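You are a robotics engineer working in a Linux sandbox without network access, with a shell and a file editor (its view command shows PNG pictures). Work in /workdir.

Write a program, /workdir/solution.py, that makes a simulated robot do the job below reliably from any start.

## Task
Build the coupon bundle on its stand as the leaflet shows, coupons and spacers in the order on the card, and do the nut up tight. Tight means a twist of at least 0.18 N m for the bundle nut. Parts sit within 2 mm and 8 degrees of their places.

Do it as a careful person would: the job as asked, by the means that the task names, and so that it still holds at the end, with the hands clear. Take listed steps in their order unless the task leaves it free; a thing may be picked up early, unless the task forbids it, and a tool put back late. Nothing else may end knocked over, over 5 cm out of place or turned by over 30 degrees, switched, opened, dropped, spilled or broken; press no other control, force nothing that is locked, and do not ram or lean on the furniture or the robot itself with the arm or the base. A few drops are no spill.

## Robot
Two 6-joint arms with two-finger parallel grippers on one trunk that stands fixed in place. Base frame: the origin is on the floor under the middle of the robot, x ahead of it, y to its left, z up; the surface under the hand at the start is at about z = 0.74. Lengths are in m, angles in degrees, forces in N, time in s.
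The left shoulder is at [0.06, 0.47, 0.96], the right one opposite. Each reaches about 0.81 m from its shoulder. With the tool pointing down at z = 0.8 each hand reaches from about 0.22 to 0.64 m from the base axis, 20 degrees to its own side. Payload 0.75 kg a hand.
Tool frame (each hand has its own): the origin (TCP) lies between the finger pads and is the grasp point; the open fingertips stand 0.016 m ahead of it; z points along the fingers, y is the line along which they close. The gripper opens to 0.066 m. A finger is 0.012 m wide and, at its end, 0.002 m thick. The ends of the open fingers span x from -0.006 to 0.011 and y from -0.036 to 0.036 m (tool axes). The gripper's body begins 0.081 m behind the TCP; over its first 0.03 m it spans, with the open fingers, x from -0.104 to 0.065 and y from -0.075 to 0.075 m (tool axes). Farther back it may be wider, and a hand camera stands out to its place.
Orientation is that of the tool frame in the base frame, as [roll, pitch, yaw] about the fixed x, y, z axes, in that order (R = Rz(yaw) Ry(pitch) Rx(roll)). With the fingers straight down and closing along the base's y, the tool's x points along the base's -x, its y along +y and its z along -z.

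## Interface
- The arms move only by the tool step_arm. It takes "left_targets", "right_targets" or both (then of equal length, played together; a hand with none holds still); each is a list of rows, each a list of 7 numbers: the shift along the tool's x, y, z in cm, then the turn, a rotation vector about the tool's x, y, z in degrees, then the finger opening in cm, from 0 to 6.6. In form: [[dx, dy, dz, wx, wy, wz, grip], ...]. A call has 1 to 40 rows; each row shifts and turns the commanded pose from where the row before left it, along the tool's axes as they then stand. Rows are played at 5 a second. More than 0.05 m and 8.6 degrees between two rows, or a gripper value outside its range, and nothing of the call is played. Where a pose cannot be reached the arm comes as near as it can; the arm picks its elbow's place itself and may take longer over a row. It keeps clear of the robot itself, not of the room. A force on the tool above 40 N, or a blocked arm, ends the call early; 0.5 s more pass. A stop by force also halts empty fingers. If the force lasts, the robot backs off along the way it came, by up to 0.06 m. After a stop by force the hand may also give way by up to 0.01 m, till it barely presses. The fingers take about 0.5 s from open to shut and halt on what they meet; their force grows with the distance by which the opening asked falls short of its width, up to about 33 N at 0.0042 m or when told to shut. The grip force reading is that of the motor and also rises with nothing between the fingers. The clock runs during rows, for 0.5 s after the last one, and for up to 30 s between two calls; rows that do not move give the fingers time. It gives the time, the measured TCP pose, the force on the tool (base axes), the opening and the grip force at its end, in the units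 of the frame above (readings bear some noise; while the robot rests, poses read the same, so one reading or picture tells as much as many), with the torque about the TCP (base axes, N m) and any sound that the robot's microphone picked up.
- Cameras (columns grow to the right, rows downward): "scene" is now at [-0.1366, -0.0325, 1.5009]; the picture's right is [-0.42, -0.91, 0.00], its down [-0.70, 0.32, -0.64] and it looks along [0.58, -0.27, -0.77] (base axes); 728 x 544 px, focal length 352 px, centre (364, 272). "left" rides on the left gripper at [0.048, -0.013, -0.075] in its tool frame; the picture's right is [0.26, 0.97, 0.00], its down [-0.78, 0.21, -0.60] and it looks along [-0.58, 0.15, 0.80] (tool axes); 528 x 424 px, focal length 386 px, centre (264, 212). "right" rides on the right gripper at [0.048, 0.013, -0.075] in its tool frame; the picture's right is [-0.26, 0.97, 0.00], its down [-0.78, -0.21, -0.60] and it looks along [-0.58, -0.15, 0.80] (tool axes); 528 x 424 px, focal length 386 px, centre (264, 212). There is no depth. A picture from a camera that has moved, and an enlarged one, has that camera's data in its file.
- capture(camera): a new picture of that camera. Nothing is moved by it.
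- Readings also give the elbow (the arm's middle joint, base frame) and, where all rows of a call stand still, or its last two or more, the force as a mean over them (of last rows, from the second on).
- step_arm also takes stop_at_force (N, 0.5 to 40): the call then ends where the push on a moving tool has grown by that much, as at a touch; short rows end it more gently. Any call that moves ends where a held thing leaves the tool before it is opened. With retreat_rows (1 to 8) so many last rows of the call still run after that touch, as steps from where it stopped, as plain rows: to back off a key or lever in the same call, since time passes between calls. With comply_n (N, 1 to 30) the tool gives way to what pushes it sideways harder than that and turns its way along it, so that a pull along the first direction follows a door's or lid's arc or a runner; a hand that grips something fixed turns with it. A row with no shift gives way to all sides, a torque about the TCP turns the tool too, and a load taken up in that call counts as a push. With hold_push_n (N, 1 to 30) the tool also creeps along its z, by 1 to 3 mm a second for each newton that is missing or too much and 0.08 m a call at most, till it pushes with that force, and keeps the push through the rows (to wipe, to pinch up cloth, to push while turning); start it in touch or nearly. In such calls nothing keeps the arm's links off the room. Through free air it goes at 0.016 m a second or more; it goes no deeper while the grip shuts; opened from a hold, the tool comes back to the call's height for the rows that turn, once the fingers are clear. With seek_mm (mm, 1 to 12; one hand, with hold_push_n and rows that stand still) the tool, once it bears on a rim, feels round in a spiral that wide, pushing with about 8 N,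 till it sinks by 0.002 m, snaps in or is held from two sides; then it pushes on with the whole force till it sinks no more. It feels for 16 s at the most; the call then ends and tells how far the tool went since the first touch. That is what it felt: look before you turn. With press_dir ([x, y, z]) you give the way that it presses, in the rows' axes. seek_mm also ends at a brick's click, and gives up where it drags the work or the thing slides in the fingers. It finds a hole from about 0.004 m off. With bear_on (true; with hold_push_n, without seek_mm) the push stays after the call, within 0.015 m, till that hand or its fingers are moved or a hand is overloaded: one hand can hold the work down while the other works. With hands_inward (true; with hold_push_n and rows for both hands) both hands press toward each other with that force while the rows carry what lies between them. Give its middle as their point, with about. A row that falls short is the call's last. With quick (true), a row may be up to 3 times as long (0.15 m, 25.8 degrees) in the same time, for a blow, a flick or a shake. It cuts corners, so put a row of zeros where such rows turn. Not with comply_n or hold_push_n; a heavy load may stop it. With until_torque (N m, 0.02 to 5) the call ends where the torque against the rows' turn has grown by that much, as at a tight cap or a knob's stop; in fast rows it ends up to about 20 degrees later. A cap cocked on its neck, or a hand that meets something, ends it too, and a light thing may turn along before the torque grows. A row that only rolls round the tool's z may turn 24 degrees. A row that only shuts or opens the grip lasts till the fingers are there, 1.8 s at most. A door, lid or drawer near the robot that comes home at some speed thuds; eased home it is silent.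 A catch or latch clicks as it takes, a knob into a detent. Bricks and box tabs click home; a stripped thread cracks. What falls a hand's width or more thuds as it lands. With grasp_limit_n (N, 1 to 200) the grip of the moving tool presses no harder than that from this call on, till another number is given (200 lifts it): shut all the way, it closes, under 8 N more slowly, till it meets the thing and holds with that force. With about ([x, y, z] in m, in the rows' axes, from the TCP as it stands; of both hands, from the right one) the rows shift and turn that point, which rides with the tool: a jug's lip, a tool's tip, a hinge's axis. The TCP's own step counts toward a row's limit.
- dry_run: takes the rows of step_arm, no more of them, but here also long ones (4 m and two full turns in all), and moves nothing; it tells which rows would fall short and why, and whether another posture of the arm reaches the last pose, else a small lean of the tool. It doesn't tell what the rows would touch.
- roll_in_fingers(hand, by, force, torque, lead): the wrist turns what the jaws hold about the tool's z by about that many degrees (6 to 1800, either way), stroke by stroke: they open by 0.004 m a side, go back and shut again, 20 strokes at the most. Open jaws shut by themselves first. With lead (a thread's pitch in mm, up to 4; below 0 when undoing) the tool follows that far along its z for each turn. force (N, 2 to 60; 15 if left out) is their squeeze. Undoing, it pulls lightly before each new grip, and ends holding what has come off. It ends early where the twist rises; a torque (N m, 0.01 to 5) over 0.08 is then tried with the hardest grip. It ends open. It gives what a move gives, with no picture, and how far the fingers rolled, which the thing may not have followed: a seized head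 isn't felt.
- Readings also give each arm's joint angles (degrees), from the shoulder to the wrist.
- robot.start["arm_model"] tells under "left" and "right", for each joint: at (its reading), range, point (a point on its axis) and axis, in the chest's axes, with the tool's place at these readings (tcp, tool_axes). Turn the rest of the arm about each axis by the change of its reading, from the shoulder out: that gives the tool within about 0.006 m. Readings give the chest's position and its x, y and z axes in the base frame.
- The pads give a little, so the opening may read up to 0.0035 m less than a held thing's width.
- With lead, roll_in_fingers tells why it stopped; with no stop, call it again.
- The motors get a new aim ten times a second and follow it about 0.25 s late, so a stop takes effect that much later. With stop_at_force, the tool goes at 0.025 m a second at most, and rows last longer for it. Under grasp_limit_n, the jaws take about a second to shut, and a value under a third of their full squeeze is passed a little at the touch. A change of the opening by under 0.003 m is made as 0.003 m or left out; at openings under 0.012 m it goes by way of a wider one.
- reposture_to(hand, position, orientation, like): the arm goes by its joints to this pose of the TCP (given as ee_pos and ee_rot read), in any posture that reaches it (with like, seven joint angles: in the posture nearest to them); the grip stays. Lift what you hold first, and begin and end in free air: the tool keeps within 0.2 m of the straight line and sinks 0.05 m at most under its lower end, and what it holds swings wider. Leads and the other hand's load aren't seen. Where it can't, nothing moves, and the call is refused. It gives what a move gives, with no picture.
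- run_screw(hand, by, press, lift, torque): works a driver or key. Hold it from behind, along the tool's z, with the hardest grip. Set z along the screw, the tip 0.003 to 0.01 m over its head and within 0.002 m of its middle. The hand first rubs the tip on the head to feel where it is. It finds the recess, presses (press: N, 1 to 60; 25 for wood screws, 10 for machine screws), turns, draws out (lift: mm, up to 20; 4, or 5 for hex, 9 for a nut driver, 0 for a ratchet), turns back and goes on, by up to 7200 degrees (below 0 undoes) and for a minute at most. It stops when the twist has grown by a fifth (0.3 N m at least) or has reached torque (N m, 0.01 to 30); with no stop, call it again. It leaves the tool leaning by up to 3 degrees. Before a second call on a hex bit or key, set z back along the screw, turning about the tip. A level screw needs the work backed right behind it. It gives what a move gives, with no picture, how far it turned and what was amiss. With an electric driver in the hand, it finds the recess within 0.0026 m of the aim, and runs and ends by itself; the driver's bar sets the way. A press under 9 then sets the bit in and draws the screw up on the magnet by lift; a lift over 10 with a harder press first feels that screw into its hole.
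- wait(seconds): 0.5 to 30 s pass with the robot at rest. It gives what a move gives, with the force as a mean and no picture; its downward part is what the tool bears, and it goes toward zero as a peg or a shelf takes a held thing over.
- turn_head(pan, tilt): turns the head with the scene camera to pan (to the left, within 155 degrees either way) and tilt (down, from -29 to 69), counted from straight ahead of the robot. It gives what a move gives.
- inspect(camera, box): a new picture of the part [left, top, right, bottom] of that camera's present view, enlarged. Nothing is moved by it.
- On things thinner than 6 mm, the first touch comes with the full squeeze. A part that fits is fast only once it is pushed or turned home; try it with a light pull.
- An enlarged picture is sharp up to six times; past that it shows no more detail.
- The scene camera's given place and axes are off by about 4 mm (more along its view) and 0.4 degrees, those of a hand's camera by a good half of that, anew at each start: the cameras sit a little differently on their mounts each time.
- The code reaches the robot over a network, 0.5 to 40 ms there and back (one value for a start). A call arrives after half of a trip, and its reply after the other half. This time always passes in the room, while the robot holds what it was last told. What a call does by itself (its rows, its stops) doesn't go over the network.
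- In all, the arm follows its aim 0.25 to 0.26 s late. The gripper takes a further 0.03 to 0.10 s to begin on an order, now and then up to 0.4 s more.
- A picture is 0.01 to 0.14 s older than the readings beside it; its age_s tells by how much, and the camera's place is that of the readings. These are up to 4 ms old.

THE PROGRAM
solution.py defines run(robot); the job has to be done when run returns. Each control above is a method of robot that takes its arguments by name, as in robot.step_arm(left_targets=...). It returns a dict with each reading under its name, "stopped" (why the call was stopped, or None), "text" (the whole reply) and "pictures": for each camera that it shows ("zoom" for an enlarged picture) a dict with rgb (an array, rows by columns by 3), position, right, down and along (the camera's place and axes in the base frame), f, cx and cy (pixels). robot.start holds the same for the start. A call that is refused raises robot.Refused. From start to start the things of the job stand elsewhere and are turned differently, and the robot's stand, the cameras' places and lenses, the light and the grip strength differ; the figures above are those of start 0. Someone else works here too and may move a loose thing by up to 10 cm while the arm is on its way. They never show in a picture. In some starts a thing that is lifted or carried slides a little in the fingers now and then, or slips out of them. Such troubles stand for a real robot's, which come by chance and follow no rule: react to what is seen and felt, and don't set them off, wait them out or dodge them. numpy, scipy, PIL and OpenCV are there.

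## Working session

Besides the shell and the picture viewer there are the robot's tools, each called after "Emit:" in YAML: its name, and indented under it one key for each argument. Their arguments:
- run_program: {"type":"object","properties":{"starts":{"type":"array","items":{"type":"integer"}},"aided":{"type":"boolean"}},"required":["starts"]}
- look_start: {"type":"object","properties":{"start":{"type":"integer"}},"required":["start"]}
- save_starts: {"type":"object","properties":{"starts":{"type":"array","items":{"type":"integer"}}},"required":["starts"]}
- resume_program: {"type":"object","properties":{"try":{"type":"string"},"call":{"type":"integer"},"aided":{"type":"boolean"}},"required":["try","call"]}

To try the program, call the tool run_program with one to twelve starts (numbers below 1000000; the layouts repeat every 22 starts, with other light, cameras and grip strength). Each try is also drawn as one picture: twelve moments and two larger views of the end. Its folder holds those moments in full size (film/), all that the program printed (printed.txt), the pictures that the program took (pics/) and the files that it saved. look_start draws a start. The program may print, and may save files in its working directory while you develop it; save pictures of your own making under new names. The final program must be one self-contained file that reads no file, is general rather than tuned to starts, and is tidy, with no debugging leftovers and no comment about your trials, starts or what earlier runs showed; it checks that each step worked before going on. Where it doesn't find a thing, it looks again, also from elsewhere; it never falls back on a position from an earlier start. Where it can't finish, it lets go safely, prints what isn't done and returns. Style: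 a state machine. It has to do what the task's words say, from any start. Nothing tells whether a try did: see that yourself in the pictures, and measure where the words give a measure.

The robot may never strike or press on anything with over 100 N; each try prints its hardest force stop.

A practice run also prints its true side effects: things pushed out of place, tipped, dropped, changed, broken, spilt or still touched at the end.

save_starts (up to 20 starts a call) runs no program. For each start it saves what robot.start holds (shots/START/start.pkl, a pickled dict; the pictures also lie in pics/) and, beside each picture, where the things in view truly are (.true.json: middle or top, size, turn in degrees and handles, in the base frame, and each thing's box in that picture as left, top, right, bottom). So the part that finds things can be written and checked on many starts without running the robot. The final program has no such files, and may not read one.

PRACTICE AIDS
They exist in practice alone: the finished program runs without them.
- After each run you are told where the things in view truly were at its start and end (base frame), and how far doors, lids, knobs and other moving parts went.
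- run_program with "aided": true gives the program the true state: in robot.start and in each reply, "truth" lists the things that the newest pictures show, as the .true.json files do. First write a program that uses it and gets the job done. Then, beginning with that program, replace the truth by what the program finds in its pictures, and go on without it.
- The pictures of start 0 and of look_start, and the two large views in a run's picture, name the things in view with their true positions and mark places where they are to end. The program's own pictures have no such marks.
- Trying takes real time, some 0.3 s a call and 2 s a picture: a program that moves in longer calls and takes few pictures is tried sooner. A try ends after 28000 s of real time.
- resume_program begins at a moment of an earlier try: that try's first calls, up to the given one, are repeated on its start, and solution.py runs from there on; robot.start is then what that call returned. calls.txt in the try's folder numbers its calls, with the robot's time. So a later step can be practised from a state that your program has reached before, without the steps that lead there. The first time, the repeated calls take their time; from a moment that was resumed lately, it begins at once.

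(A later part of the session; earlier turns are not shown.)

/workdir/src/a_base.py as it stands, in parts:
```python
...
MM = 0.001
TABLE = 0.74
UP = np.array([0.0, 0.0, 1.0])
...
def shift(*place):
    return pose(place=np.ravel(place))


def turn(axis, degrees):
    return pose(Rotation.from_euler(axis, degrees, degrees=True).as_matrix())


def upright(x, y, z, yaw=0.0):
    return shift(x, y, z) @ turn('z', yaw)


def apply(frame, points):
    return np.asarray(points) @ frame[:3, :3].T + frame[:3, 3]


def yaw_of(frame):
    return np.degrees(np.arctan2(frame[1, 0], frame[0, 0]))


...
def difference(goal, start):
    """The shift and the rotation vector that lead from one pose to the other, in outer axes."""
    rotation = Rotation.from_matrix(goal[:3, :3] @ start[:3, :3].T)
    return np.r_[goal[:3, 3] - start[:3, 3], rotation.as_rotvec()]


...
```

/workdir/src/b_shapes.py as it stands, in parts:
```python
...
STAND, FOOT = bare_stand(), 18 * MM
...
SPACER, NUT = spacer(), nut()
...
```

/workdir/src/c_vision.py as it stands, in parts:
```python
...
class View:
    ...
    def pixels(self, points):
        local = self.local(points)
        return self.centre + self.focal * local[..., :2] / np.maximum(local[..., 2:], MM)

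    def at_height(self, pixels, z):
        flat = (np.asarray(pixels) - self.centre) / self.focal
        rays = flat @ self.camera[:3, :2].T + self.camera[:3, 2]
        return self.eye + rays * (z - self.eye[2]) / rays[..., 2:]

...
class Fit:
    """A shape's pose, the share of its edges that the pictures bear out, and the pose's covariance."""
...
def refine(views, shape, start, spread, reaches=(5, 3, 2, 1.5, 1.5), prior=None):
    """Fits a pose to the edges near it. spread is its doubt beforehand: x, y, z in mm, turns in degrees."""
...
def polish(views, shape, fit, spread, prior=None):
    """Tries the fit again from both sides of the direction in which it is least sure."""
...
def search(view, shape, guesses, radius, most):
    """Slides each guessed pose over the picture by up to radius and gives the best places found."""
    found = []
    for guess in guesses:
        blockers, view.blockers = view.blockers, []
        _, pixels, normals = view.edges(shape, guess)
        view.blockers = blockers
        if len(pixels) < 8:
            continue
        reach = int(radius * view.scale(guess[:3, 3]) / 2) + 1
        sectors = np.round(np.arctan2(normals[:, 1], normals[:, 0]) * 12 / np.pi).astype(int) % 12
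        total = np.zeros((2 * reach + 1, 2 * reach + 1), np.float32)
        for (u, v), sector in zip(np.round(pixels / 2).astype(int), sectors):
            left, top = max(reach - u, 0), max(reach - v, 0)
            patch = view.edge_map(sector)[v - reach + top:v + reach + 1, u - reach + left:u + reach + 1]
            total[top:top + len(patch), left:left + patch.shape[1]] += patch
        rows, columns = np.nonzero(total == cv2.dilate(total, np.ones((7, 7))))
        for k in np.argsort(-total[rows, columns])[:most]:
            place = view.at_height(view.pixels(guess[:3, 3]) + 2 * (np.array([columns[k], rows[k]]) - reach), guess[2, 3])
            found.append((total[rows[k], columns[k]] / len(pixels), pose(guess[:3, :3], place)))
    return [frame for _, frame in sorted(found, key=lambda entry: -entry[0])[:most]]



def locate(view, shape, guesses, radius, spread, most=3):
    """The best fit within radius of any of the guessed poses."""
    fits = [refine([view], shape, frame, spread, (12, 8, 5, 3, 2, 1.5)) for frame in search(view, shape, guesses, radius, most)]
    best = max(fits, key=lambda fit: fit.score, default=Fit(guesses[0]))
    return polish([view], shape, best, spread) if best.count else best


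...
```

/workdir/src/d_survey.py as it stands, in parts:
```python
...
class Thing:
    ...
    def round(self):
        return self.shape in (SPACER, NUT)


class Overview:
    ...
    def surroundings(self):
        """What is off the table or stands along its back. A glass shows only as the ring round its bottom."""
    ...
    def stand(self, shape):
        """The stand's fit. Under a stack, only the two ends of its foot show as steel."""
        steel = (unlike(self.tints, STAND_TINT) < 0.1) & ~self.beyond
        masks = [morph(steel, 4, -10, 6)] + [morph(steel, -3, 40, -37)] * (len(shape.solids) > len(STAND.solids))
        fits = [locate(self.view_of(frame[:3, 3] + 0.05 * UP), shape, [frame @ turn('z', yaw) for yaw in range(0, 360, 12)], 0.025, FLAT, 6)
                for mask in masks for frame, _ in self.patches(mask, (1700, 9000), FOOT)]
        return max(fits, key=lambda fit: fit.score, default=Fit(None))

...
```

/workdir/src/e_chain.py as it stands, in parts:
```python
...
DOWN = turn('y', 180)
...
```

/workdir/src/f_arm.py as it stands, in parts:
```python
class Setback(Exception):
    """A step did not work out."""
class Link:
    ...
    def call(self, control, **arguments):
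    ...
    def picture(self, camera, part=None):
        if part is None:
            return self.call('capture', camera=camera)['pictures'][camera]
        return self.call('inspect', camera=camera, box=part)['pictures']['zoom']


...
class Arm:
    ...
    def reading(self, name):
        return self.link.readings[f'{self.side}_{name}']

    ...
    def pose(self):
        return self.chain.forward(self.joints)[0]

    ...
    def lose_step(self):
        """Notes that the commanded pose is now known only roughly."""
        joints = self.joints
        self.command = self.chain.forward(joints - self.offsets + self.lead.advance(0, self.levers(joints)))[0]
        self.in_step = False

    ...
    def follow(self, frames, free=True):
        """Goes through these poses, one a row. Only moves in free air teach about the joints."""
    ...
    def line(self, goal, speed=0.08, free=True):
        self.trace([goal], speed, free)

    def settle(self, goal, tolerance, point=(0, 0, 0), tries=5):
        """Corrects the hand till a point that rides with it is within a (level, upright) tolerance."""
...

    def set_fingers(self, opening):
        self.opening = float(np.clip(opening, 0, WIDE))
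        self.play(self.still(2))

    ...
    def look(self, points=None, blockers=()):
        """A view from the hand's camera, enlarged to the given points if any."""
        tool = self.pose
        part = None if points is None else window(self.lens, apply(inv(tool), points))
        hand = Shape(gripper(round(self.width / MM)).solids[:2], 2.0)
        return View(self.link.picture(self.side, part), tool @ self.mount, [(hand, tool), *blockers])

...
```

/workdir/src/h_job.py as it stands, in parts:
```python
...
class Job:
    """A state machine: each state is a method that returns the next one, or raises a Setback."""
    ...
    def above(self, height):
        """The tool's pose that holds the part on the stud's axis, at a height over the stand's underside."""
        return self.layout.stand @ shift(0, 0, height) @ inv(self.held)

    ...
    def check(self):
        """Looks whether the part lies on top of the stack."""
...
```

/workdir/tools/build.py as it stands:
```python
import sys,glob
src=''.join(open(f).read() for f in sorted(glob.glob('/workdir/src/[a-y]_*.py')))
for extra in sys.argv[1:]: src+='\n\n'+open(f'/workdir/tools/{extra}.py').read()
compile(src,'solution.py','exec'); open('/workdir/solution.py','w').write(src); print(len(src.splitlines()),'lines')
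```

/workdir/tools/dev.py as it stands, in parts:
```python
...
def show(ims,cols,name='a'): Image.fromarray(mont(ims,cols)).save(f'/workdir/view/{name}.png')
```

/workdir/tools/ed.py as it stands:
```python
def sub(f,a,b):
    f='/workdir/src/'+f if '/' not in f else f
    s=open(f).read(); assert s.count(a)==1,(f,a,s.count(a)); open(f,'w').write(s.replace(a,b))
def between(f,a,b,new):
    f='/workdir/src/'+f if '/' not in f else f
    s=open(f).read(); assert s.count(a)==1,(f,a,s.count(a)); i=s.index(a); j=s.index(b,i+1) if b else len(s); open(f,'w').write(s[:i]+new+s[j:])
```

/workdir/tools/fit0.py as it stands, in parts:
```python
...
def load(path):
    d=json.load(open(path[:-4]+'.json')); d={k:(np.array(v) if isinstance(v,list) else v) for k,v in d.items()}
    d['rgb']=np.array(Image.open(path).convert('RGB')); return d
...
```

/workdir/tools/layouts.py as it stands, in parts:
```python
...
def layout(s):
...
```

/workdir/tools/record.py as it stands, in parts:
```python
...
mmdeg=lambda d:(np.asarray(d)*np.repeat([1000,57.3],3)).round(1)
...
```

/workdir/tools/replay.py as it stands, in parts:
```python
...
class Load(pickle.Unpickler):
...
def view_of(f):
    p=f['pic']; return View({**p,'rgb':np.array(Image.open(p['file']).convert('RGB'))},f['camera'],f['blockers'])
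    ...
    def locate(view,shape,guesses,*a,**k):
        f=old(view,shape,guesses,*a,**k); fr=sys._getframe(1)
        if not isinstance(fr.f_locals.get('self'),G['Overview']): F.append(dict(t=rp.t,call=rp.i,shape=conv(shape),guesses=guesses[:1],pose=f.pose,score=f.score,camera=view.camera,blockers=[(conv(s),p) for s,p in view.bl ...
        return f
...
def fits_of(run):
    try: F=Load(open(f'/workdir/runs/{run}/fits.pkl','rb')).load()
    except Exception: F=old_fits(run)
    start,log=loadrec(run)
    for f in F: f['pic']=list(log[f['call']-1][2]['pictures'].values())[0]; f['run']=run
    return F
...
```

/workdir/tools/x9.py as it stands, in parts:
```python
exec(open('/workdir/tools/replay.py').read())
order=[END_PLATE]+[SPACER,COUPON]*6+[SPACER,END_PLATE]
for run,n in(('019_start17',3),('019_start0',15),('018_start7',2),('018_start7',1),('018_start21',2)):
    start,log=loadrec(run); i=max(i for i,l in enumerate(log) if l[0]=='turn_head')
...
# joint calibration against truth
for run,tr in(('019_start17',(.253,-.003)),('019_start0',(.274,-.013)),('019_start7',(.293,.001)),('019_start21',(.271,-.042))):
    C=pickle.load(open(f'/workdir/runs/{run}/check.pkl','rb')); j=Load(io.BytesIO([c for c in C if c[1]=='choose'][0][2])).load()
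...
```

View /workdir/view/b.png

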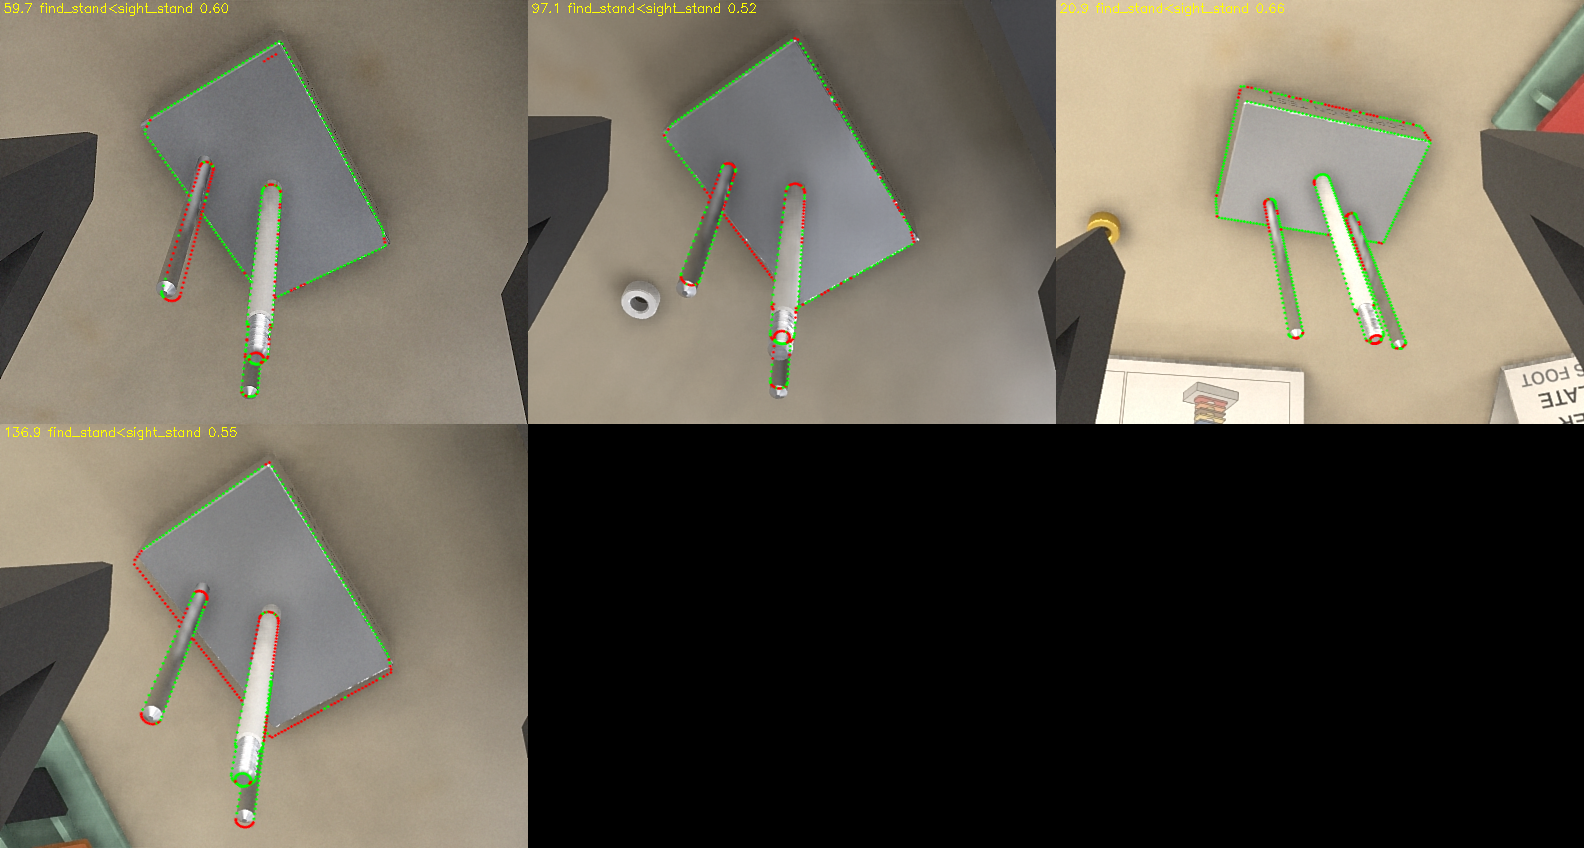

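View /workdir/runs/019_start7/pics/010_zoom.png

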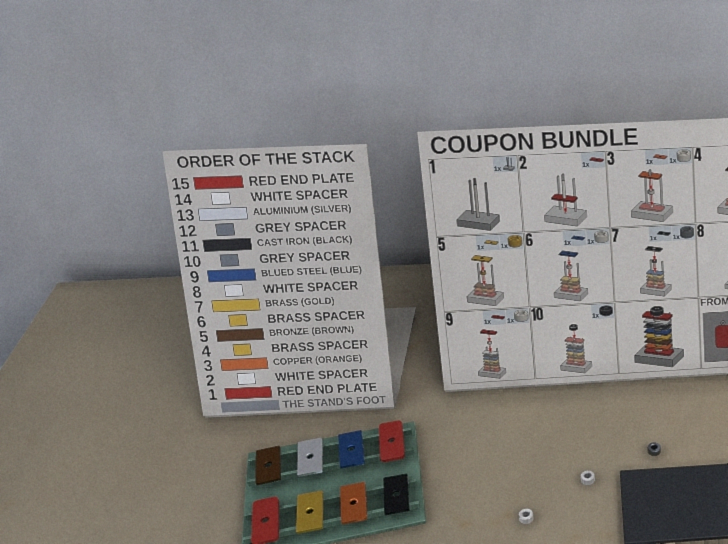

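```bash
cd /workdir && cat > tools/t_loc.py <<'E'
exec(open('/workdir/tools/replay.py').read())
F=[f for run in('019_start7','019_start17','019_start0','019_start21') for f in fits_of(run) if f['shape'] is not NUT and 'calib' not in f['by'] and len(f['guesses'])<=3 and f['args'][0]<.02]
def loc2(view, shape, guesses, radius, spread, most=3):
    fits = [refine([view], shape, frame, spread, reaches) for frame in search(view, shape, guesses, radius, most) for reaches in((12, 8, 5, 3, 2, 1.5),(5,4,3,2,1.5,1.5))]
    best = max(fits, key=lambda fit: fit.score, default=Fit(guesses[0]))
    best=polish([view], shape, best, spread) if best.count else best
    return best
print(len(F))
for f in F:
    if f['score']>.72: continue
    v=view_of(f); g=loc2(v,f['shape'],f['guesses'],*f['args'])
    if abs(g.score-f['score'])>.02: print(f['run'],f['t'],f['by'],round(f['score'],2),round(g.score,2),(difference(g.pose,f['pose'])*np.repeat([1000,57.3],3)).round(1))
print([(f['run'],f['t'],len(f['guesses']),f['args']) for f in F if 'sight' in f['by'] and f['score']<.66])
E
time python3 tools/t_loc.py
cat > tools/resume.py <<'E'
"""resume.py RUN state [nth] [newstate]: embeds a checkpoint"""
import sys,pickle,zlib,base64
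C=pickle.load(open(f'/workdir/runs/{sys.argv[1]}/check.pkl','rb')); c=[c for c in C if c[1]==sys.argv[2]][int(sys.argv[3]) if len(sys.argv)>3 else -1]
open('/workdir/tools/_resume.py','w').write(f'RESUME=({sys.argv[4] if len(sys.argv)>4 else c[1]!r},{base64.b64encode(zlib.compress(c[2])).decode()!r})\n'); print('call',c[0])
E
python3 tools/resume.py 019_start7 start_nut; wc -c tools/_resume.py; tail -3 runs/019_start7/calls.txt
```

```text
298
019_start7 59.7 find_stand<sight_stand 0.6 0.7 [-3.2 -4.3  8.1  0.5 -0.3  0.1]
019_start0 136.9 find_stand<sight_stand 0.55 0.68 [-2.6 -2.  -1.2 -1.3  1.7 -0. ]
[('019_start7', 59.7, 1, (0.01, (10, 10, 10, 3, 3, 5), 6)), ('019_start17', 97.1, 1, (0.01, (10, 10, 10, 3, 3, 5), 6)), ('019_start0', 136.9, 1, (0.01, (10, 10, 10, 3, 3, 5), 6)), ('019_start21', 56.1, 1, (0.016, (10, 10, 10, 3, 3, 5), 6))]
call 422
24156 tools/_resume.py
420 655.6 s inspect
421 658.7 s step_arm
422 660.0 s step_arm
real	1m31.385s
user	2m21.177s
sys	0m0.949s
```

```bash
cd /workdir && python3 - <<'E'
exec(open('/workdir/tools/ed.py').read())
sub('c_vision.py','''    fits = [refine([view], shape, frame, spread, (12, 8, 5, 3, 2, 1.5)) for frame in search(view, shape, guesses, radius, most)]
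''','''    fits = [refine([view], shape, frame, spread, reaches)
            for frame in search(view, shape, guesses, radius, most) for reaches in ((12, 8, 5, 3, 2, 1.5), (5, 4, 3, 2, 1.5, 1.5))]
''')
sub('c_vision.py','[:most]]\n\n\n\ndef locate','[:most]]\n\n\ndef locate')
E
cat > tools/exp.py <<'E'
def tell(s,r,tag):
    a=s.arm; T={t['name']:t for t in r.get('truth',[])}
    extra=[l for l in r['text'].split('\n') if not l.startswith(('left','right','time','chest','head','truth'))]
    print(tag,r['time'],mmdeg(difference(a.pose@s.held,s.layout.stand))[:3],'F',a.reading('contact_force'),'M',a.reading('moment'),a.width,'j6',a.reading('joint angles')[-1],r['stopped'],extra)
def truth(s):
    T={t['name']:t for t in s.link.call('capture',camera='scene').get('truth',[])}
    print('   ',[(k,T[k]['centre'],T[k]['yaw'],T[k]['tilt']) for k in('bundle nut','coupon stand') if k in T])
def start_nut(s):
    a=s.arm; truth(s)
    a.line(s.above(STAND.height-2*MM),0.01,free=False); tell(s,s.link.readings,'down'); truth(s)
    a.line(s.above(STAND.height-5*MM),0.01,free=False); tell(s,s.link.readings,'down'); truth(s)
    for by in(180,360,720):
        r=s.link.call('roll_in_fingers',hand=a.side,by=by,lead=1.0,force=15); tell(s,r,'roll'); truth(s)
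        s.link.picture(a.side)
Job.start_nut=start_nut
E
python3 tools/build.py record _resume exp
```

```text
1700 lines
```

Emit:
resume_program:
  try: "019_start7"
  call: 422
  aided: true

```text
start 7: the program ran to its end; ended at 740 s after 14 calls; force stops 0; side effects: cb end is still touched; cb nut is still touched; picture: runs/020_start7/film.png
truly, at the start (base frame, m): coupon stand middle [0.335, 0.129, 0.798], turned -30.0 degrees; end plate middle [0.616, 0.242, 0.756], turned 10.0 degrees; plastic spacer middle [0.396, -0.171, 0.744], turned 21.0 degrees; copper coupon middle [0.53, 0.271, 0.756], turned 11.0 degrees; brass spacer middle [0.435, -0.091, 0.744], turned -150.0 degrees; bronze coupon middle [0.592, 0.372, 0.756], turned 13.0 degrees; brass spacer middle [0.458, 0.148, 0.744], turned 63.0 degrees; brass coupon middle [0.521, 0.314, 0.756], turned 10.0 degrees; plastic spacer middle [0.553, 0.025, 0.744], turned 46.0 degrees; blued steel coupon middle [0.608, 0.286, 0.756], turned 12.0 degrees; steel spacer middle [0.445, -0.261, 0.744], turned 156.0 degrees; cast iron coupon middle [0.538, 0.227, 0.756], turned 9.0 degrees; steel spacer middle [0.589, -0.05, 0.744], turned 170.0 degrees; aluminium coupon middle [0.6, 0.329, 0.756], turned 11.0 degrees; end plate middle [0.513, 0.357, 0.756], turned 12.0 degrees; bundle nut middle [0.397, -0.232, 0.747], turned -70.0 degrees
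truly, at the end (base frame, m): coupon stand middle [0.291, 0.001, 0.798], turned -117.0 degrees; end plate middle [0.291, 0.001, 0.76], turned 62.0 degrees; copper coupon middle [0.292, 0.001, 0.771], turned 62.0 degrees; bronze coupon middle [0.292, 0.001, 0.782], turned 62.0 degrees; brass spacer middle [0.291, 0.001, 0.788], turned 85.0 degrees; brass coupon middle [0.292, 0.0, 0.793], turned 63.0 degrees; blued steel coupon middle [0.292, 0.001, 0.804], turned 63.0 degrees; cast iron coupon middle [0.292, 0.001, 0.815], turned 62.0 degrees; aluminium coupon middle [0.292, 0.001, 0.826], turned 62.0 degrees; end plate middle [0.291, 0.001, 0.839], turned 65.0 degrees; bundle nut middle [0.291, 0.001, 0.852], turned -177.0 degrees; spacer board middle [0.51, -0.1, 0.743], turned -90.0 degrees; ribbed board middle [0.565, 0.3, 0.747], turned -79.0 degrees
    [('bundle nut', [0.292, 0.001, 0.869], -99.0, 3), ('coupon stand', [0.293, 0.001, 0.798], -90.0, 0)]
down 662.0 [  0.4  -0.6 114. ] F [0.0, -0.1, 1.3] M [0.01, 0.06, 0.01] 0.0246 j6 62.5 None []
    [('bundle nut', [0.292, 0.0, 0.862], -99.0, 2), ('coupon stand', [0.293, 0.001, 0.798], -90.0, 0)]
down 663.3 [  0.9  -0.2 111.5] F [0.4, -1.8, -0.6] M [0.04, 0.02, 0.03] 0.0246 j6 62.7 None []
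    [('bundle nut', [0.292, 0.001, 0.86], -99.0, 2), ('coupon stand', [0.293, 0.001, 0.798], -90.0, 0)]
roll 680.1 [  0.7  -0.6 109.8] F [-0.8, -1.2, 0.2] M [-0.04, -0.02, 0.06] 0.0389 j6 61.9 None ['fingers rolled: 180.0', 'strokes: 3']
    [('bundle nut', [0.293, 0.001, 0.854], 81.0, 0), ('coupon stand', [0.293, 0.001, 0.798], -90.0, 0)]
roll 709.8 [ -2.8  -2.5 100.7] F [0.4, -1.3, 0.1] M [0.01, 0.06, 0.03] 0.0394 j6 62.5 None ['fingers rolled: 360.0', 'strokes: 4']
    [('bundle nut', [0.29, -0.003, 0.853], 76.0, 0), ('coupon stand', [0.29, -0.003, 0.798], -104.0, 0)]
roll 740.4 [-0.6 -0.9 95. ] F [-0.6, 1.3, 2.0] M [-0.02, -0.12, -0.05] 0.0262 j6 -24.6 the grip shut on nothing ['fingers rolled: 270.0', 'strokes: 3', 'stopped: the grip shut on nothing']
    [('bundle nut', [0.291, 0.001, 0.852], -177.0, 0), ('coupon stand', [0.291, 0.001, 0.798], -117.0, 0)]
stack 15 cpu 0 wall 484
```

```bash
cd /workdir && ls runs/020_start7 runs/020_start7/pics | tr '\n' ' ' && python3 - <<'E'
exec(open('/workdir/tools/rec.py').read().split("if __name__")[0])
fs=sorted(glob.glob('/workdir/runs/020_start7/pics/*right.png')); print(fs)
show([(255*(np.array(Image.open(f).convert('RGB'))/255.)**.7).astype(np.uint8) for f in fs[-3:]],3)
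start,log=pickle.load(open('/workdir/runs/020_start7/rec.pkl','rb'))
print(log[-3][2]['text'][:1500]); print(start.keys())
C=pickle.load(open('/workdir/runs/019_start7/rec.pkl','rb'))[0]['arm_model']['right']; print(C['range'])
E
```

```text
runs/020_start7: calls.txt check.pkl film film.png fits.pkl notes.txt pics printed.txt rec.pkl solution.py  runs/020_start7/pics: 470_scene.json 470_scene.png 472_scene.json 472_scene.png 474_scene.json 474_scene.png 476_scene.json 476_scene.png 477_right.json 477_right.png 479_scene.json 479_scene.png 480_right.json 480_right.png 482_scene.json 482_scene.png 483_right.json 483_right.png ['/workdir/runs/020_start7/pics/477_right.png', '/workdir/runs/020_start7/pics/480_right.png', '/workdir/runs/020_start7/pics/483_right.png']
time: 740.4
left_ee_pos: [0.2446, 0.5536, 1.052]
left_ee_rot: [179.7, 1.2, -179.0]
left_contact_force: [0.4, 0.1, -0.3]
left_moment: [0.0, -0.01, -0.02]
left_gripper_width: 0.0659
left_grasp_force: 0.0
left_joint angles: [-24.6, -30.6, 0.0, 120.0, 0.2, 89.4, -23.7]
left_elbow: [-0.0321, 0.4278, 1.2487]
right_ee_pos: [0.293, -0.0017, 0.8556]
right_ee_rot: [179.5, 0.3, -92.4]
right_contact_force: [-0.6, 1.3, 2.0]
right_moment: [-0.02, -0.12, -0.05]
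right_gripper_width: 0.0262
right_grasp_force: 12.9
right_joint angles: [63.3, 40.1, 0.0, 68.6, 0.6, 71.4, -24.6]
right_elbow: [0.1671, -0.2571, 1.151]
chest position: [0.0001, -0.0, 0.96]
chest axes: [[1.0, 0.0, 0.0], [0.0, 1.0, 0.0], [0.0, 0.0, 1.0]]
head pan, tilt: [-5.1, 43.0]
fingers rolled: 270.0
strokes: 3
stopped: the grip shut on nothing
dict_keys(['stopped', 'text', 'time', 'left_ee_pos', 'left_ee_rot', 'left_contact_force', 'left_moment', 'left_gripper_width', 'left_grasp_force', 'left_joint angles', 'left_elbow', 'right_ee_pos', 'right_ee_rot', 'right_contact_force', 'right_moment', 'right_gripper_width', 'right_grasp_force', 'right_joint angles', 'right_elbow', "right joints allow a turn about the tool's z of", 'chest position', 'chest axes', 'head pan, tilt', 'truth', 'pictures', 'arm_model'])
[[-175.0, 175.0], [-104.0, 70.0], [0.0, 0.0], [2.0, 178.0], [-175.0, 175.0], [-105.0, 126.0], [-175.0, 175.0]]
```

View /workdir/view/a.png

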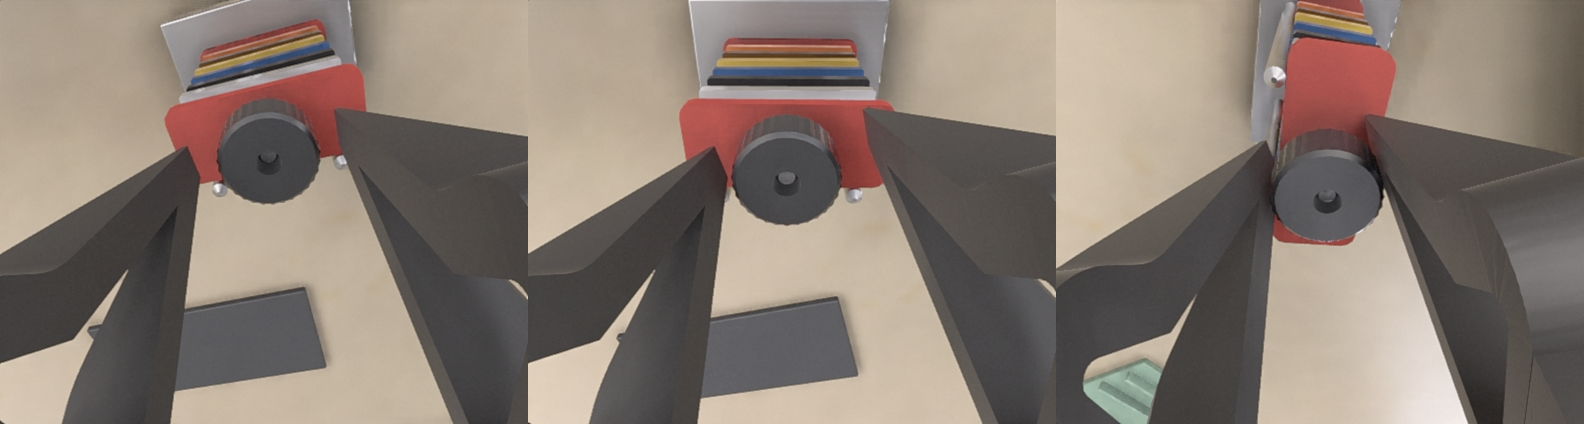

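```bash
cd /workdir && cat > tools/exp.py <<'E'
def tell(s,r,tag):
    a=s.arm
    T={t['name']:t for t in s.link.call('capture',camera='scene').get('truth',[])}
    print(tag,r['time'],mmdeg(difference(a.pose,s.layout.stand))[:3]-[0,0,16],'F',a.reading('contact_force'),'M',a.reading('moment')[2],a.width,'j6',a.reading('joint angles')[-1],(r['stopped'] or '')[:60],*[(T[k]['centre'][2],T[k]['yaw'],T[k]['tilt']) for k in('bundle nut','coupon stand') if k in T])
def roll(s,by,step=24,**kw):
    a=s.arm; n=int(np.ceil(abs(by)/step))
    r=s.link.call('step_arm',**{a.side+'_targets':[[0,0,0,0,0,by/n,100*a.opening]]*n},**kw)
    if r['stopped']: a.lose_step()
    else: a.command=a.command@turn('z',by)
    a.lead.sense[5]=np.sign(by)
    return r
def start_nut(s):
    a=s.arm
    for z in(113,110,108,106,104):
        a.line(s.above(z*MM),0.01,free=False); tell(s,s.link.readings,f'down {z}')
    a.set_fingers(0)
    r=roll(s,150-a.reading('joint angles')[-1]); tell(s,r,'first')
    z=107*MM
    for k in range(11):
        a.set_fingers(0.036); r=roll(s,-150-a.reading('joint angles')[-1])
        z=max(z-0.83*MM,0.1)
        goal=upright(*s.layout.stand[:2,3],TABLE+z+0.022,yaw_of(a.pose@DOWN))@DOWN
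        a.settle(goal,(1.2*MM,1.2*MM),tries=3); tell(s,s.link.readings,'  open')
        a.set_fingers(0)
        r=roll(s,300,12 if k>5 else 24,until_torque=0.15); tell(s,r,f'stroke {k}')
        if r['stopped']: break
    s.link.picture(a.side)
    for k in range(6):
        r=roll(s,8,4); tell(s,r,'more')
    s.link.picture(a.side)
Job.start_nut=start_nut
E
python3 tools/build.py record _resume exp
```

```text
1716 lines
```

Emit:
resume_program:
  try: "019_start7"
  call: 422
  aided: true

```text
start 7: the program ran to its end; ended at 788 s after 107 calls; force stops 0; side effects: cb nut is still touched; picture: runs/021_start7/film.png
truly, at the start (base frame, m): coupon stand middle [0.335, 0.129, 0.798], turned -30.0 degrees; end plate middle [0.616, 0.242, 0.756], turned 10.0 degrees; plastic spacer middle [0.396, -0.171, 0.744], turned 21.0 degrees; copper coupon middle [0.53, 0.271, 0.756], turned 11.0 degrees; brass spacer middle [0.435, -0.091, 0.744], turned -150.0 degrees; bronze coupon middle [0.592, 0.372, 0.756], turned 13.0 degrees; brass spacer middle [0.458, 0.148, 0.744], turned 63.0 degrees; brass coupon middle [0.521, 0.314, 0.756], turned 10.0 degrees; plastic spacer middle [0.553, 0.025, 0.744], turned 46.0 degrees; blued steel coupon middle [0.608, 0.286, 0.756], turned 12.0 degrees; steel spacer middle [0.445, -0.261, 0.744], turned 156.0 degrees; cast iron coupon middle [0.538, 0.227, 0.756], turned 9.0 degrees; steel spacer middle [0.589, -0.05, 0.744], turned 170.0 degrees; aluminium coupon middle [0.6, 0.329, 0.756], turned 11.0 degrees; end plate middle [0.513, 0.357, 0.756], turned 12.0 degrees; bundle nut middle [0.397, -0.232, 0.747], turned -70.0 degrees
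truly, at the end (base frame, m): coupon stand middle [0.287, 0.004, 0.798], turned 0.0 degrees; end plate middle [0.287, 0.004, 0.76], turned -180.0 degrees; copper coupon middle [0.287, 0.004, 0.772], turned -180.0 degrees; bronze coupon middle [0.287, 0.004, 0.783], turned -180.0 degrees; brass coupon middle [0.287, 0.004, 0.794], turned -179.0 degrees; blued steel coupon middle [0.287, 0.004, 0.805], turned -180.0 degrees; cast iron coupon middle [0.287, 0.004, 0.816], turned -180.0 degrees; aluminium coupon middle [0.287, 0.004, 0.827], turned 179.0 degrees; end plate middle [0.287, 0.003, 0.839], turned 179.0 degrees; bundle nut middle [0.287, 0.004, 0.848], turned -45.0 degrees; spacer board middle [0.51, -0.1, 0.743], turned -90.0 degrees; ribbed board middle [0.565, 0.3, 0.747], turned -79.0 degrees
 2.3, 0.1] M -0.01 0.0362 j6 -148.8  (0.853, -21.0, 0) (0.798, -26.0, 0)
stroke 2 702.5 [  1.1  -1.9 108.1] F [2.0, -0.6, -0.5] M 0.05 0.0238 j6 150.1  (0.852, 37.0, 0) (0.798, -29.0, 0)
  open 707.8 [ -0.5  -0.1 108.6] F [-1.1, -1.8, 1.0] M 0.03 0.0356 j6 -149.5  (0.852, 37.0, 0) (0.798, -29.0, 0)
stroke 3 712.1 [  1.9  -0.3 106.8] F [1.2, 0.9, 0.5] M 0.08 0.0248 j6 149.8  (0.851, 98.0, 0) (0.798, -33.0, 0)
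  open 719.2 [ -0.4  -1.1 107. ] F [0.4, -0.2, -0.7] M 0.01 0.0359 j6 -148.7  (0.851, 98.0, 0) (0.798, -33.0, 0)
stroke 4 723.5 [ -2.9  -1.4 106.6] F [0.3, 0.0, -8.6] M 0.04 0.023 j6 150.6  (0.851, 160.0, 0) (0.798, -125.0, 0)
  open 730.5 [  0.5   0.6 109. ] F [0.3, 1.4, -1.0] M 0.01 0.0359 j6 -149.0  (0.851, 160.0, 0) (0.798, -125.0, 0)
stroke 5 734.8 [ -2.2   1.9 109.2] F [1.6, 2.8, 0.9] M 0.04 0.024 j6 150.0  (0.85, -140.0, 1) (0.798, 107.0, 1)
  open 740.0 [  0.7  -0.6 106.7] F [0.8, -0.5, 1.1] M 0.01 0.0359 j6 -149.9  (0.85, -140.0, 0) (0.798, 107.0, 0)
stroke 6 746.7 [ -0.6   1.3 105.4] F [1.5, 3.8, 1.0] M 0.03 0.024 j6 150.1  (0.849, -76.0, 0) (0.798, 105.0, 0)
  open 752.4 [ -0.1  -0.1 105.4] F [1.3, 1.9, -0.1] M 0.0 0.0362 j6 -149.6  (0.849, -76.0, 0) (0.798, 105.0, 0)
stroke 7 759.0 [  0.2  -1.7 106.6] F [0.4, 0.1, -2.5] M 0.07 0.0232 j6 150.1  (0.849, -17.0, 0) (0.798, 36.0, 0)
  open 764.3 [  0.1  -0.  106.5] F [1.1, -1.8, 0.4] M 0.0 0.0362 j6 -148.6  (0.849, -17.0, 0) (0.798, 36.0, 0)
stroke 8 771.0 [ -2.    0.2 105. ] F [1.1, -1.0, 1.9] M 0.08 0.0248 j6 151.3  (0.848, 44.0, 0) (0.798, 32.0, 0)
  open 778.0 [ -0.1  -1.  104.2] F [-1.2, -2.1, -0.5] M 0.05 0.0359 j6 -149.0  (0.848, 44.0, 0) (0.798, 32.0, 0)
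stroke 9 781.7 [ -3.4   0.5 104. ] F [-0.2, 1.1, 0.9] M -0.18 0.0232 j6 -92.0 stopped in row 6 (right hand): the torque grew by the amount (0.848, -4.0, 0) (0.798, 27.0, 0)
more 782.6 [ -3.4   0.3 104. ] F [-0.4, -0.7, -1.4] M 0.23 0.0232 j6 -85.7  (0.848, -10.0, 0) (0.798, 27.0, 0)
more 783.6 [ -3.7   0.2 104. ] F [0.6, -0.6, -1.1] M 0.23 0.023 j6 -77.5  (0.848, -16.0, 0) (0.798, 22.0, 0)
more 784.6 [ -3.9   0.5 103.9] F [-1.2, 1.0, 0.9] M 0.23 0.023 j6 -69.6  (0.848, -23.0, 0) (0.798, 17.0, 0)
more 785.5 [ -4.    0.8 103.5] F [0.3, 0.0, 0.7] M 0.31 0.023 j6 -61.8  (0.848, -30.0, 0) (0.798, 12.0, 0)
more 786.5 [ -4.1   1.  103.4] F [-0.6, 0.7, 0.9] M 0.31 0.0232 j6 -53.6  (0.848, -38.0, 0) (0.798, 7.0, 0)
more 787.6 [ -4.2   0.5 103.4] F [0.1, -0.4, -1.6] M 0.19 0.0232 j6 -45.3  (0.848, -45.0, 0) (0.798, 0.0, 0)
stack 15 cpu 1 wall 709
```

```bash
cd /workdir && cat runs/021_start7/printed.txt | head -14; grep settle runs/021_start7/notes.txt; python3 - <<'E'
exec(open('/workdir/tools/rec.py').read().split("if __name__")[0])
fs=sorted(glob.glob('/workdir/runs/021_start7/pics/*right.png')); print(fs)
show([(255*(np.array(Image.open(f).convert('RGB'))/255.)**.7).astype(np.uint8) for f in fs[-2:]],2)
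E
```

```text
down 113 661.9 [  1.4  -0.6 118.9] F [0.3, 0.0, 0.0] M 0.01 0.0246 j6 62.6  (0.862, -99.0, 2) (0.798, -90.0, 0)
down 110 663.7 [  1.5  -0.2 116.1] F [1.1, 0.7, 0.9] M 0.05 0.0246 j6 62.7  (0.859, -99.0, 2) (0.798, -90.0, 0)
down 108 665.0 [  1.3  -0.3 113.2] F [0.1, 0.3, 0.4] M 0.03 0.0246 j6 62.7  (0.856, -99.0, 2) (0.798, -90.0, 0)
down 106 666.4 [  1.3   0.1 110.6] F [1.4, 1.8, -0.2] M -0.02 0.0246 j6 62.5  (0.854, -100.0, 0) (0.798, -89.0, 0)
down 104 667.4 [  1.3   0.2 110.6] F [0.2, -1.7, 2.6] M 0.0 0.0246 j6 62.5  (0.854, -100.0, 0) (0.798, -89.0, 0)
first 669.6 [  1.4   0.3 110.4] F [-0.7, -2.5, 1.8] M 0.05 0.0243 j6 149.1  (0.854, 172.0, 1) (0.799, -91.0, 1)
  open 676.6 [  0.5   0.9 112.9] F [1.1, 0.8, 0.1] M 0.05 0.0365 j6 -146.8  (0.854, 172.0, 0) (0.798, -91.0, 0)
stroke 0 680.9 [ -1.9  -0.4 112.9] F [-0.1, 0.1, -2.8] M 0.03 0.0246 j6 152.6  (0.853, -126.0, 0) (0.798, 65.0, 0)
  open 688.0 [  1.2   0.4 111. ] F [-0.2, 3.3, -0.5] M 0.04 0.0354 j6 -148.9  (0.853, -127.0, 0) (0.798, 64.0, 0)
stroke 1 692.3 [  2.9  -1.3 111.1] F [-1.8, -1.7, -2.4] M 0.04 0.023 j6 150.5  (0.853, -66.0, 0) (0.798, -25.0, 0)
  open 698.2 [  1.   -0.7 109.4] F [0.8, 2.3, 0.1] M -0.01 0.0362 j6 -148.8  (0.853, -21.0, 0) (0.798, -26.0, 0)
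stroke 2 702.5 [  1.1  -1.9 108.1] F [2.0, -0.6, -0.5] M 0.05 0.0238 j6 150.1  (0.852, 37.0, 0) (0.798, -29.0, 0)
  open 707.8 [ -0.5  -0.1 108.6] F [-1.1, -1.8, 1.0] M 0.03 0.0356 j6 -149.5  (0.852, 37.0, 0) (0.798, -29.0, 0)
stroke 3 712.1 [  1.9  -0.3 106.8] F [1.2, 0.9, 0.5] M 0.08 0.0248 j6 149.8  (0.851, 98.0, 0) (0.798, -33.0, 0)
 676.6 #17    settle right True 2 [0.5 0.9 1. ]
 688.0 #26    settle right False 3 [ 1.2  0.4 -0.1]
 698.2 #34    settle right True 2 [ 1.  -0.7 -0.9]
 707.8 #41    settle right True 1 [-0.5 -0.1 -0.9]
 719.2 #50    settle right False 3 [-0.4 -1.1 -1.6]
 730.5 #59    settle right False 3 [0.5 0.6 1.2]
 740.0 #66    settle right True 1 [ 0.7 -0.6 -0.3]
 752.4 #73    settle right True 1 [-0.1 -0.1 -0.7]
 764.3 #80    settle right True 1 [ 0.1 -0.   0.7]
 778.0 #89    settle right False 3 [-0.1 -1.  -1.6]
['/workdir/runs/021_start7/pics/564_right.png', '/workdir/runs/021_start7/pics/577_right.png']
```

View /workdir/view/a.png

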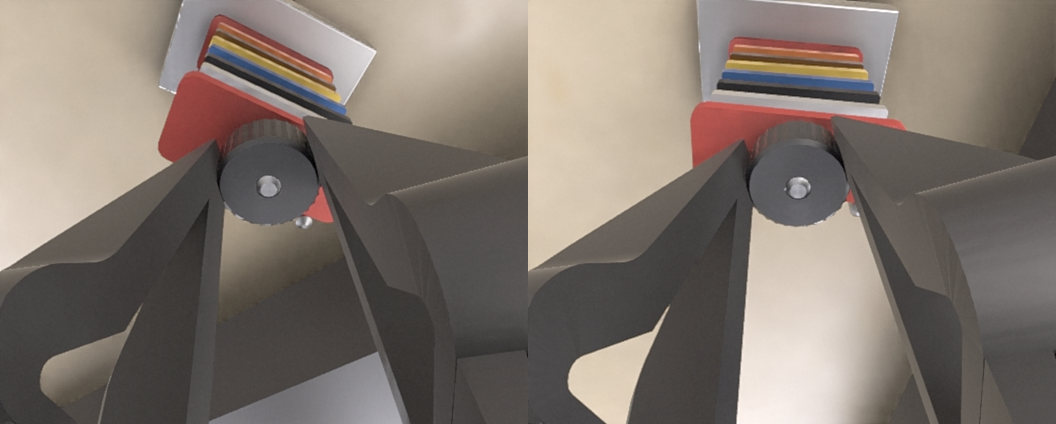

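```bash
cd /workdir && python3 - <<'E'
exec(open('/workdir/tools/ed.py').read())
sub('f_arm.py','''    def set_fingers(self, opening):''','''    def press(self, kilograms):
        """Bears straight down on what the fingers hold, or stops doing so."""
        self.lead.load = -kilograms
        self.follow([shift(0, 0, -0.5 * MM * np.sign(kilograms)) @ self.pose] * 2, free=False)

    @property
    def wrist_angle(self):
        return self.reading('joint angles')[-1]

    def roll(self, degrees, **limits):
        """Turns the tool about its own axis. Tells whether it got there, or else met the torque given as a limit."""
        count = int(abs(degrees) / 20) + 1
        reply = self.link.call('step_arm', **{f'{self.side}_targets': [[0, 0, 0, 0, 0, degrees / count, 100 * self.opening]] * count}, **limits)
        self.command, self.lead.sense[5] = self.command @ turn('z', degrees), np.sign(degrees)
        if reply['stopped']:
            self.command, self.in_step = self.read_pose, False
            if 'torque' not in reply['stopped']:
                raise Setback(f'the {self.side} wrist stopped: {reply["stopped"]}')
        return not reply['stopped']

    def set_fingers(self, opening):''')
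E
cat > tools/exp.py <<'E'
def tell(s,tag):
    a=s.arm; r=s.link.readings
    T={t['name']:t for t in s.link.call('capture',camera='scene').get('truth',[])}
    print(tag,mmdeg(difference(a.pose,s.layout.stand))[:3]-[0,0,16],a.reading('contact_force'),a.reading('moment')[2],round(a.width*1000,1),round(a.wrist_angle),*[(T[k]['centre'][2],round(T[k]['yaw'])) for k in('bundle nut','coupon stand') if k in T],[l for l in r['text'].split('\n') if not l.startswith(('left','right','time','chest','head','truth'))])
def start_nut(s):
    a=s.arm
    a.line(s.above(106*MM),0.015,free=False); tell(s,'down')
    z=107*MM
    for k in range(11):
        a.set_fingers(0.036); a.roll(-150-a.wrist_angle)
        nut=s.layout.stand@shift(0,0,z)
        fit=locate(a.look(surroundings(NUT,nut,6*MM)),NUT,[nut],6*MM,(5,5,0.5,1,1,1))
        view=a.look(surroundings(NUT,nut,6*MM)); s.layout.stand[:2,3]=view.at_height(view.pixels(apply(fit.pose,NUT.height*UP)),TABLE+z+NUT.height)[:2]
        goal=upright(*s.layout.stand[:2,3],TABLE+z+0.022,yaw_of(a.pose@DOWN))@DOWN
        a.settle(goal,(1.2*MM,1.5*MM),tries=3)
        a.set_fingers(0); a.press(0.6)
        ok=a.roll(150-a.wrist_angle,until_torque=0.15); tell(s,f'stroke {k} {fit.score:.2f}')
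        z=max(z-0.83*MM,0.1)
        a.press(0)
        if not ok: break
    a.set_fingers(0.036); a.roll(-150-a.wrist_angle); a.set_fingers(0); a.press(2.0); tell(s,'pressed')
    for k in range(30):
        a.roll(5); tell(s,'')
    a.press(0); tell(s,'')
    s.link.picture(a.side)
Job.start_nut=start_nut
E
python3 tools/build.py record _resume exp
```

```text
1731 lines
```

Emit:
resume_program:
  try: "019_start7"
  call: 422
  aided: true

```text
start 7: the program ran to its end; ended at 784 s after 102 calls; force stops 0; side effects: none; picture: runs/022_start7/film.png
truly, at the start (base frame, m): coupon stand middle [0.335, 0.129, 0.798], turned -30.0 degrees; end plate middle [0.616, 0.242, 0.756], turned 10.0 degrees; plastic spacer middle [0.396, -0.171, 0.744], turned 21.0 degrees; copper coupon middle [0.53, 0.271, 0.756], turned 11.0 degrees; brass spacer middle [0.435, -0.091, 0.744], turned -150.0 degrees; bronze coupon middle [0.592, 0.372, 0.756], turned 13.0 degrees; brass spacer middle [0.458, 0.148, 0.744], turned 63.0 degrees; brass coupon middle [0.521, 0.314, 0.756], turned 10.0 degrees; plastic spacer middle [0.553, 0.025, 0.744], turned 46.0 degrees; blued steel coupon middle [0.608, 0.286, 0.756], turned 12.0 degrees; steel spacer middle [0.445, -0.261, 0.744], turned 156.0 degrees; cast iron coupon middle [0.538, 0.227, 0.756], turned 9.0 degrees; steel spacer middle [0.589, -0.05, 0.744], turned 170.0 degrees; aluminium coupon middle [0.6, 0.329, 0.756], turned 11.0 degrees; end plate middle [0.513, 0.357, 0.756], turned 12.0 degrees; bundle nut middle [0.397, -0.232, 0.747], turned -70.0 degrees
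truly, at the end (base frame, m): coupon stand middle [0.29, 0.001, 0.798], turned -89.0 degrees; end plate middle [0.29, 0.001, 0.76], turned 91.0 degrees; copper coupon middle [0.291, 0.001, 0.772], turned 91.0 degrees; bronze coupon middle [0.29, 0.001, 0.783], turned 91.0 degrees; brass coupon middle [0.29, 0.001, 0.794], turned 91.0 degrees; blued steel coupon middle [0.29, 0.001, 0.805], turned 91.0 degrees; cast iron coupon middle [0.29, 0.001, 0.816], turned 91.0 degrees; aluminium coupon middle [0.29, 0.001, 0.827], turned 90.0 degrees; end plate middle [0.29, 0.001, 0.839], turned 91.0 degrees; bundle nut middle [0.29, 0.001, 0.848], turned -154.0 degrees; spacer board middle [0.51, -0.1, 0.743], turned -90.0 degrees
down [  1.6   0.  111.9] [1.0, 0.2, 0.1] 0.01 24.6 63 (0.855, -99) (0.798, -90) []
stroke 0 0.72 [  0.   -0.3 112.3] [-0.3, 0.6, 4.3] 0.04 24.6 150 (0.853, -36) (0.798, -90) []
stroke 1 0.67 [ -0.1  -0.2 110.5] [1.4, 0.6, 11.1] 0.08 23.0 149 (0.852, 28) (0.798, -90) []
stroke 2 0.65 [ -0.1   0.3 111.3] [-3.2, -4.9, 13.5] 0.07 24.6 149 (0.851, 88) (0.798, -90) []
stroke 3 0.67 [ -0.1  -0.1 107.9] [1.6, 2.3, 5.2] 0.02 23.2 149 (0.851, 159) (0.798, -90) []
stroke 4 0.66 [  0.1   2.2 107.1] [0.5, -2.4, 14.4] 0.07 23.2 149 (0.85, -147) (0.798, -90) []
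stroke 5 0.66 [ -1.1  -1.4 107.5] [0.3, -1.8, 6.0] 0.05 24.8 150 (0.849, -87) (0.798, -89) []
stroke 6 0.66 [  1.1   1.  107.9] [-1.6, 0.7, 7.6] 0.05 23.2 149 (0.848, -21) (0.798, -88) []
stroke 7 0.66 [ -0.2  -1.5 106.6] [-1.3, 0.0, 0.8] -0.22 23.2 -30 (0.848, -149) (0.798, -89) ['stopped in row 7 (right hand): the torque grew by the amount asked; the commanded pose is now the measured one']
pressed [  8.8   6.8 106.9] [0.8, 2.7, 21.6] -0.08 16.7 -150 (0.848, -148) (0.798, -89) []
 [  9.6   6.5 106.5] [1.9, 3.4, 21.8] 0.3 17.0 -147 (0.848, -150) (0.798, -89) []
 [ 10.4   6.3 106.8] [1.8, 3.2, 25.7] 0.28 17.0 -142 (0.848, -154) (0.798, -89) []
Traceback (most recent call last):
  File "solution.py", line 1694, in run
    job.run()
    ~~~~~~~^^
  File "solution.py", line 1204, in run
    state = state()
  File "solution.py", line 1678, in state
    try: r=f(s)
           ~^^^
  File "solution.py", line 1460, in look_around
    raise Setback(f'no {self.wanted} is found')
                        ^^^^^^^^^^^
  File "solution.py", line 1216, in wanted
    return (self.order + ['nut'])[len(self.layout.stack)]
           ~~~~~~~~~~~~~~~~~~~~~~^^^^^^^^^^^^^^^^^^^^^^^^
IndexError: list index out of range

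stack 16 cpu 4 wall 583
```

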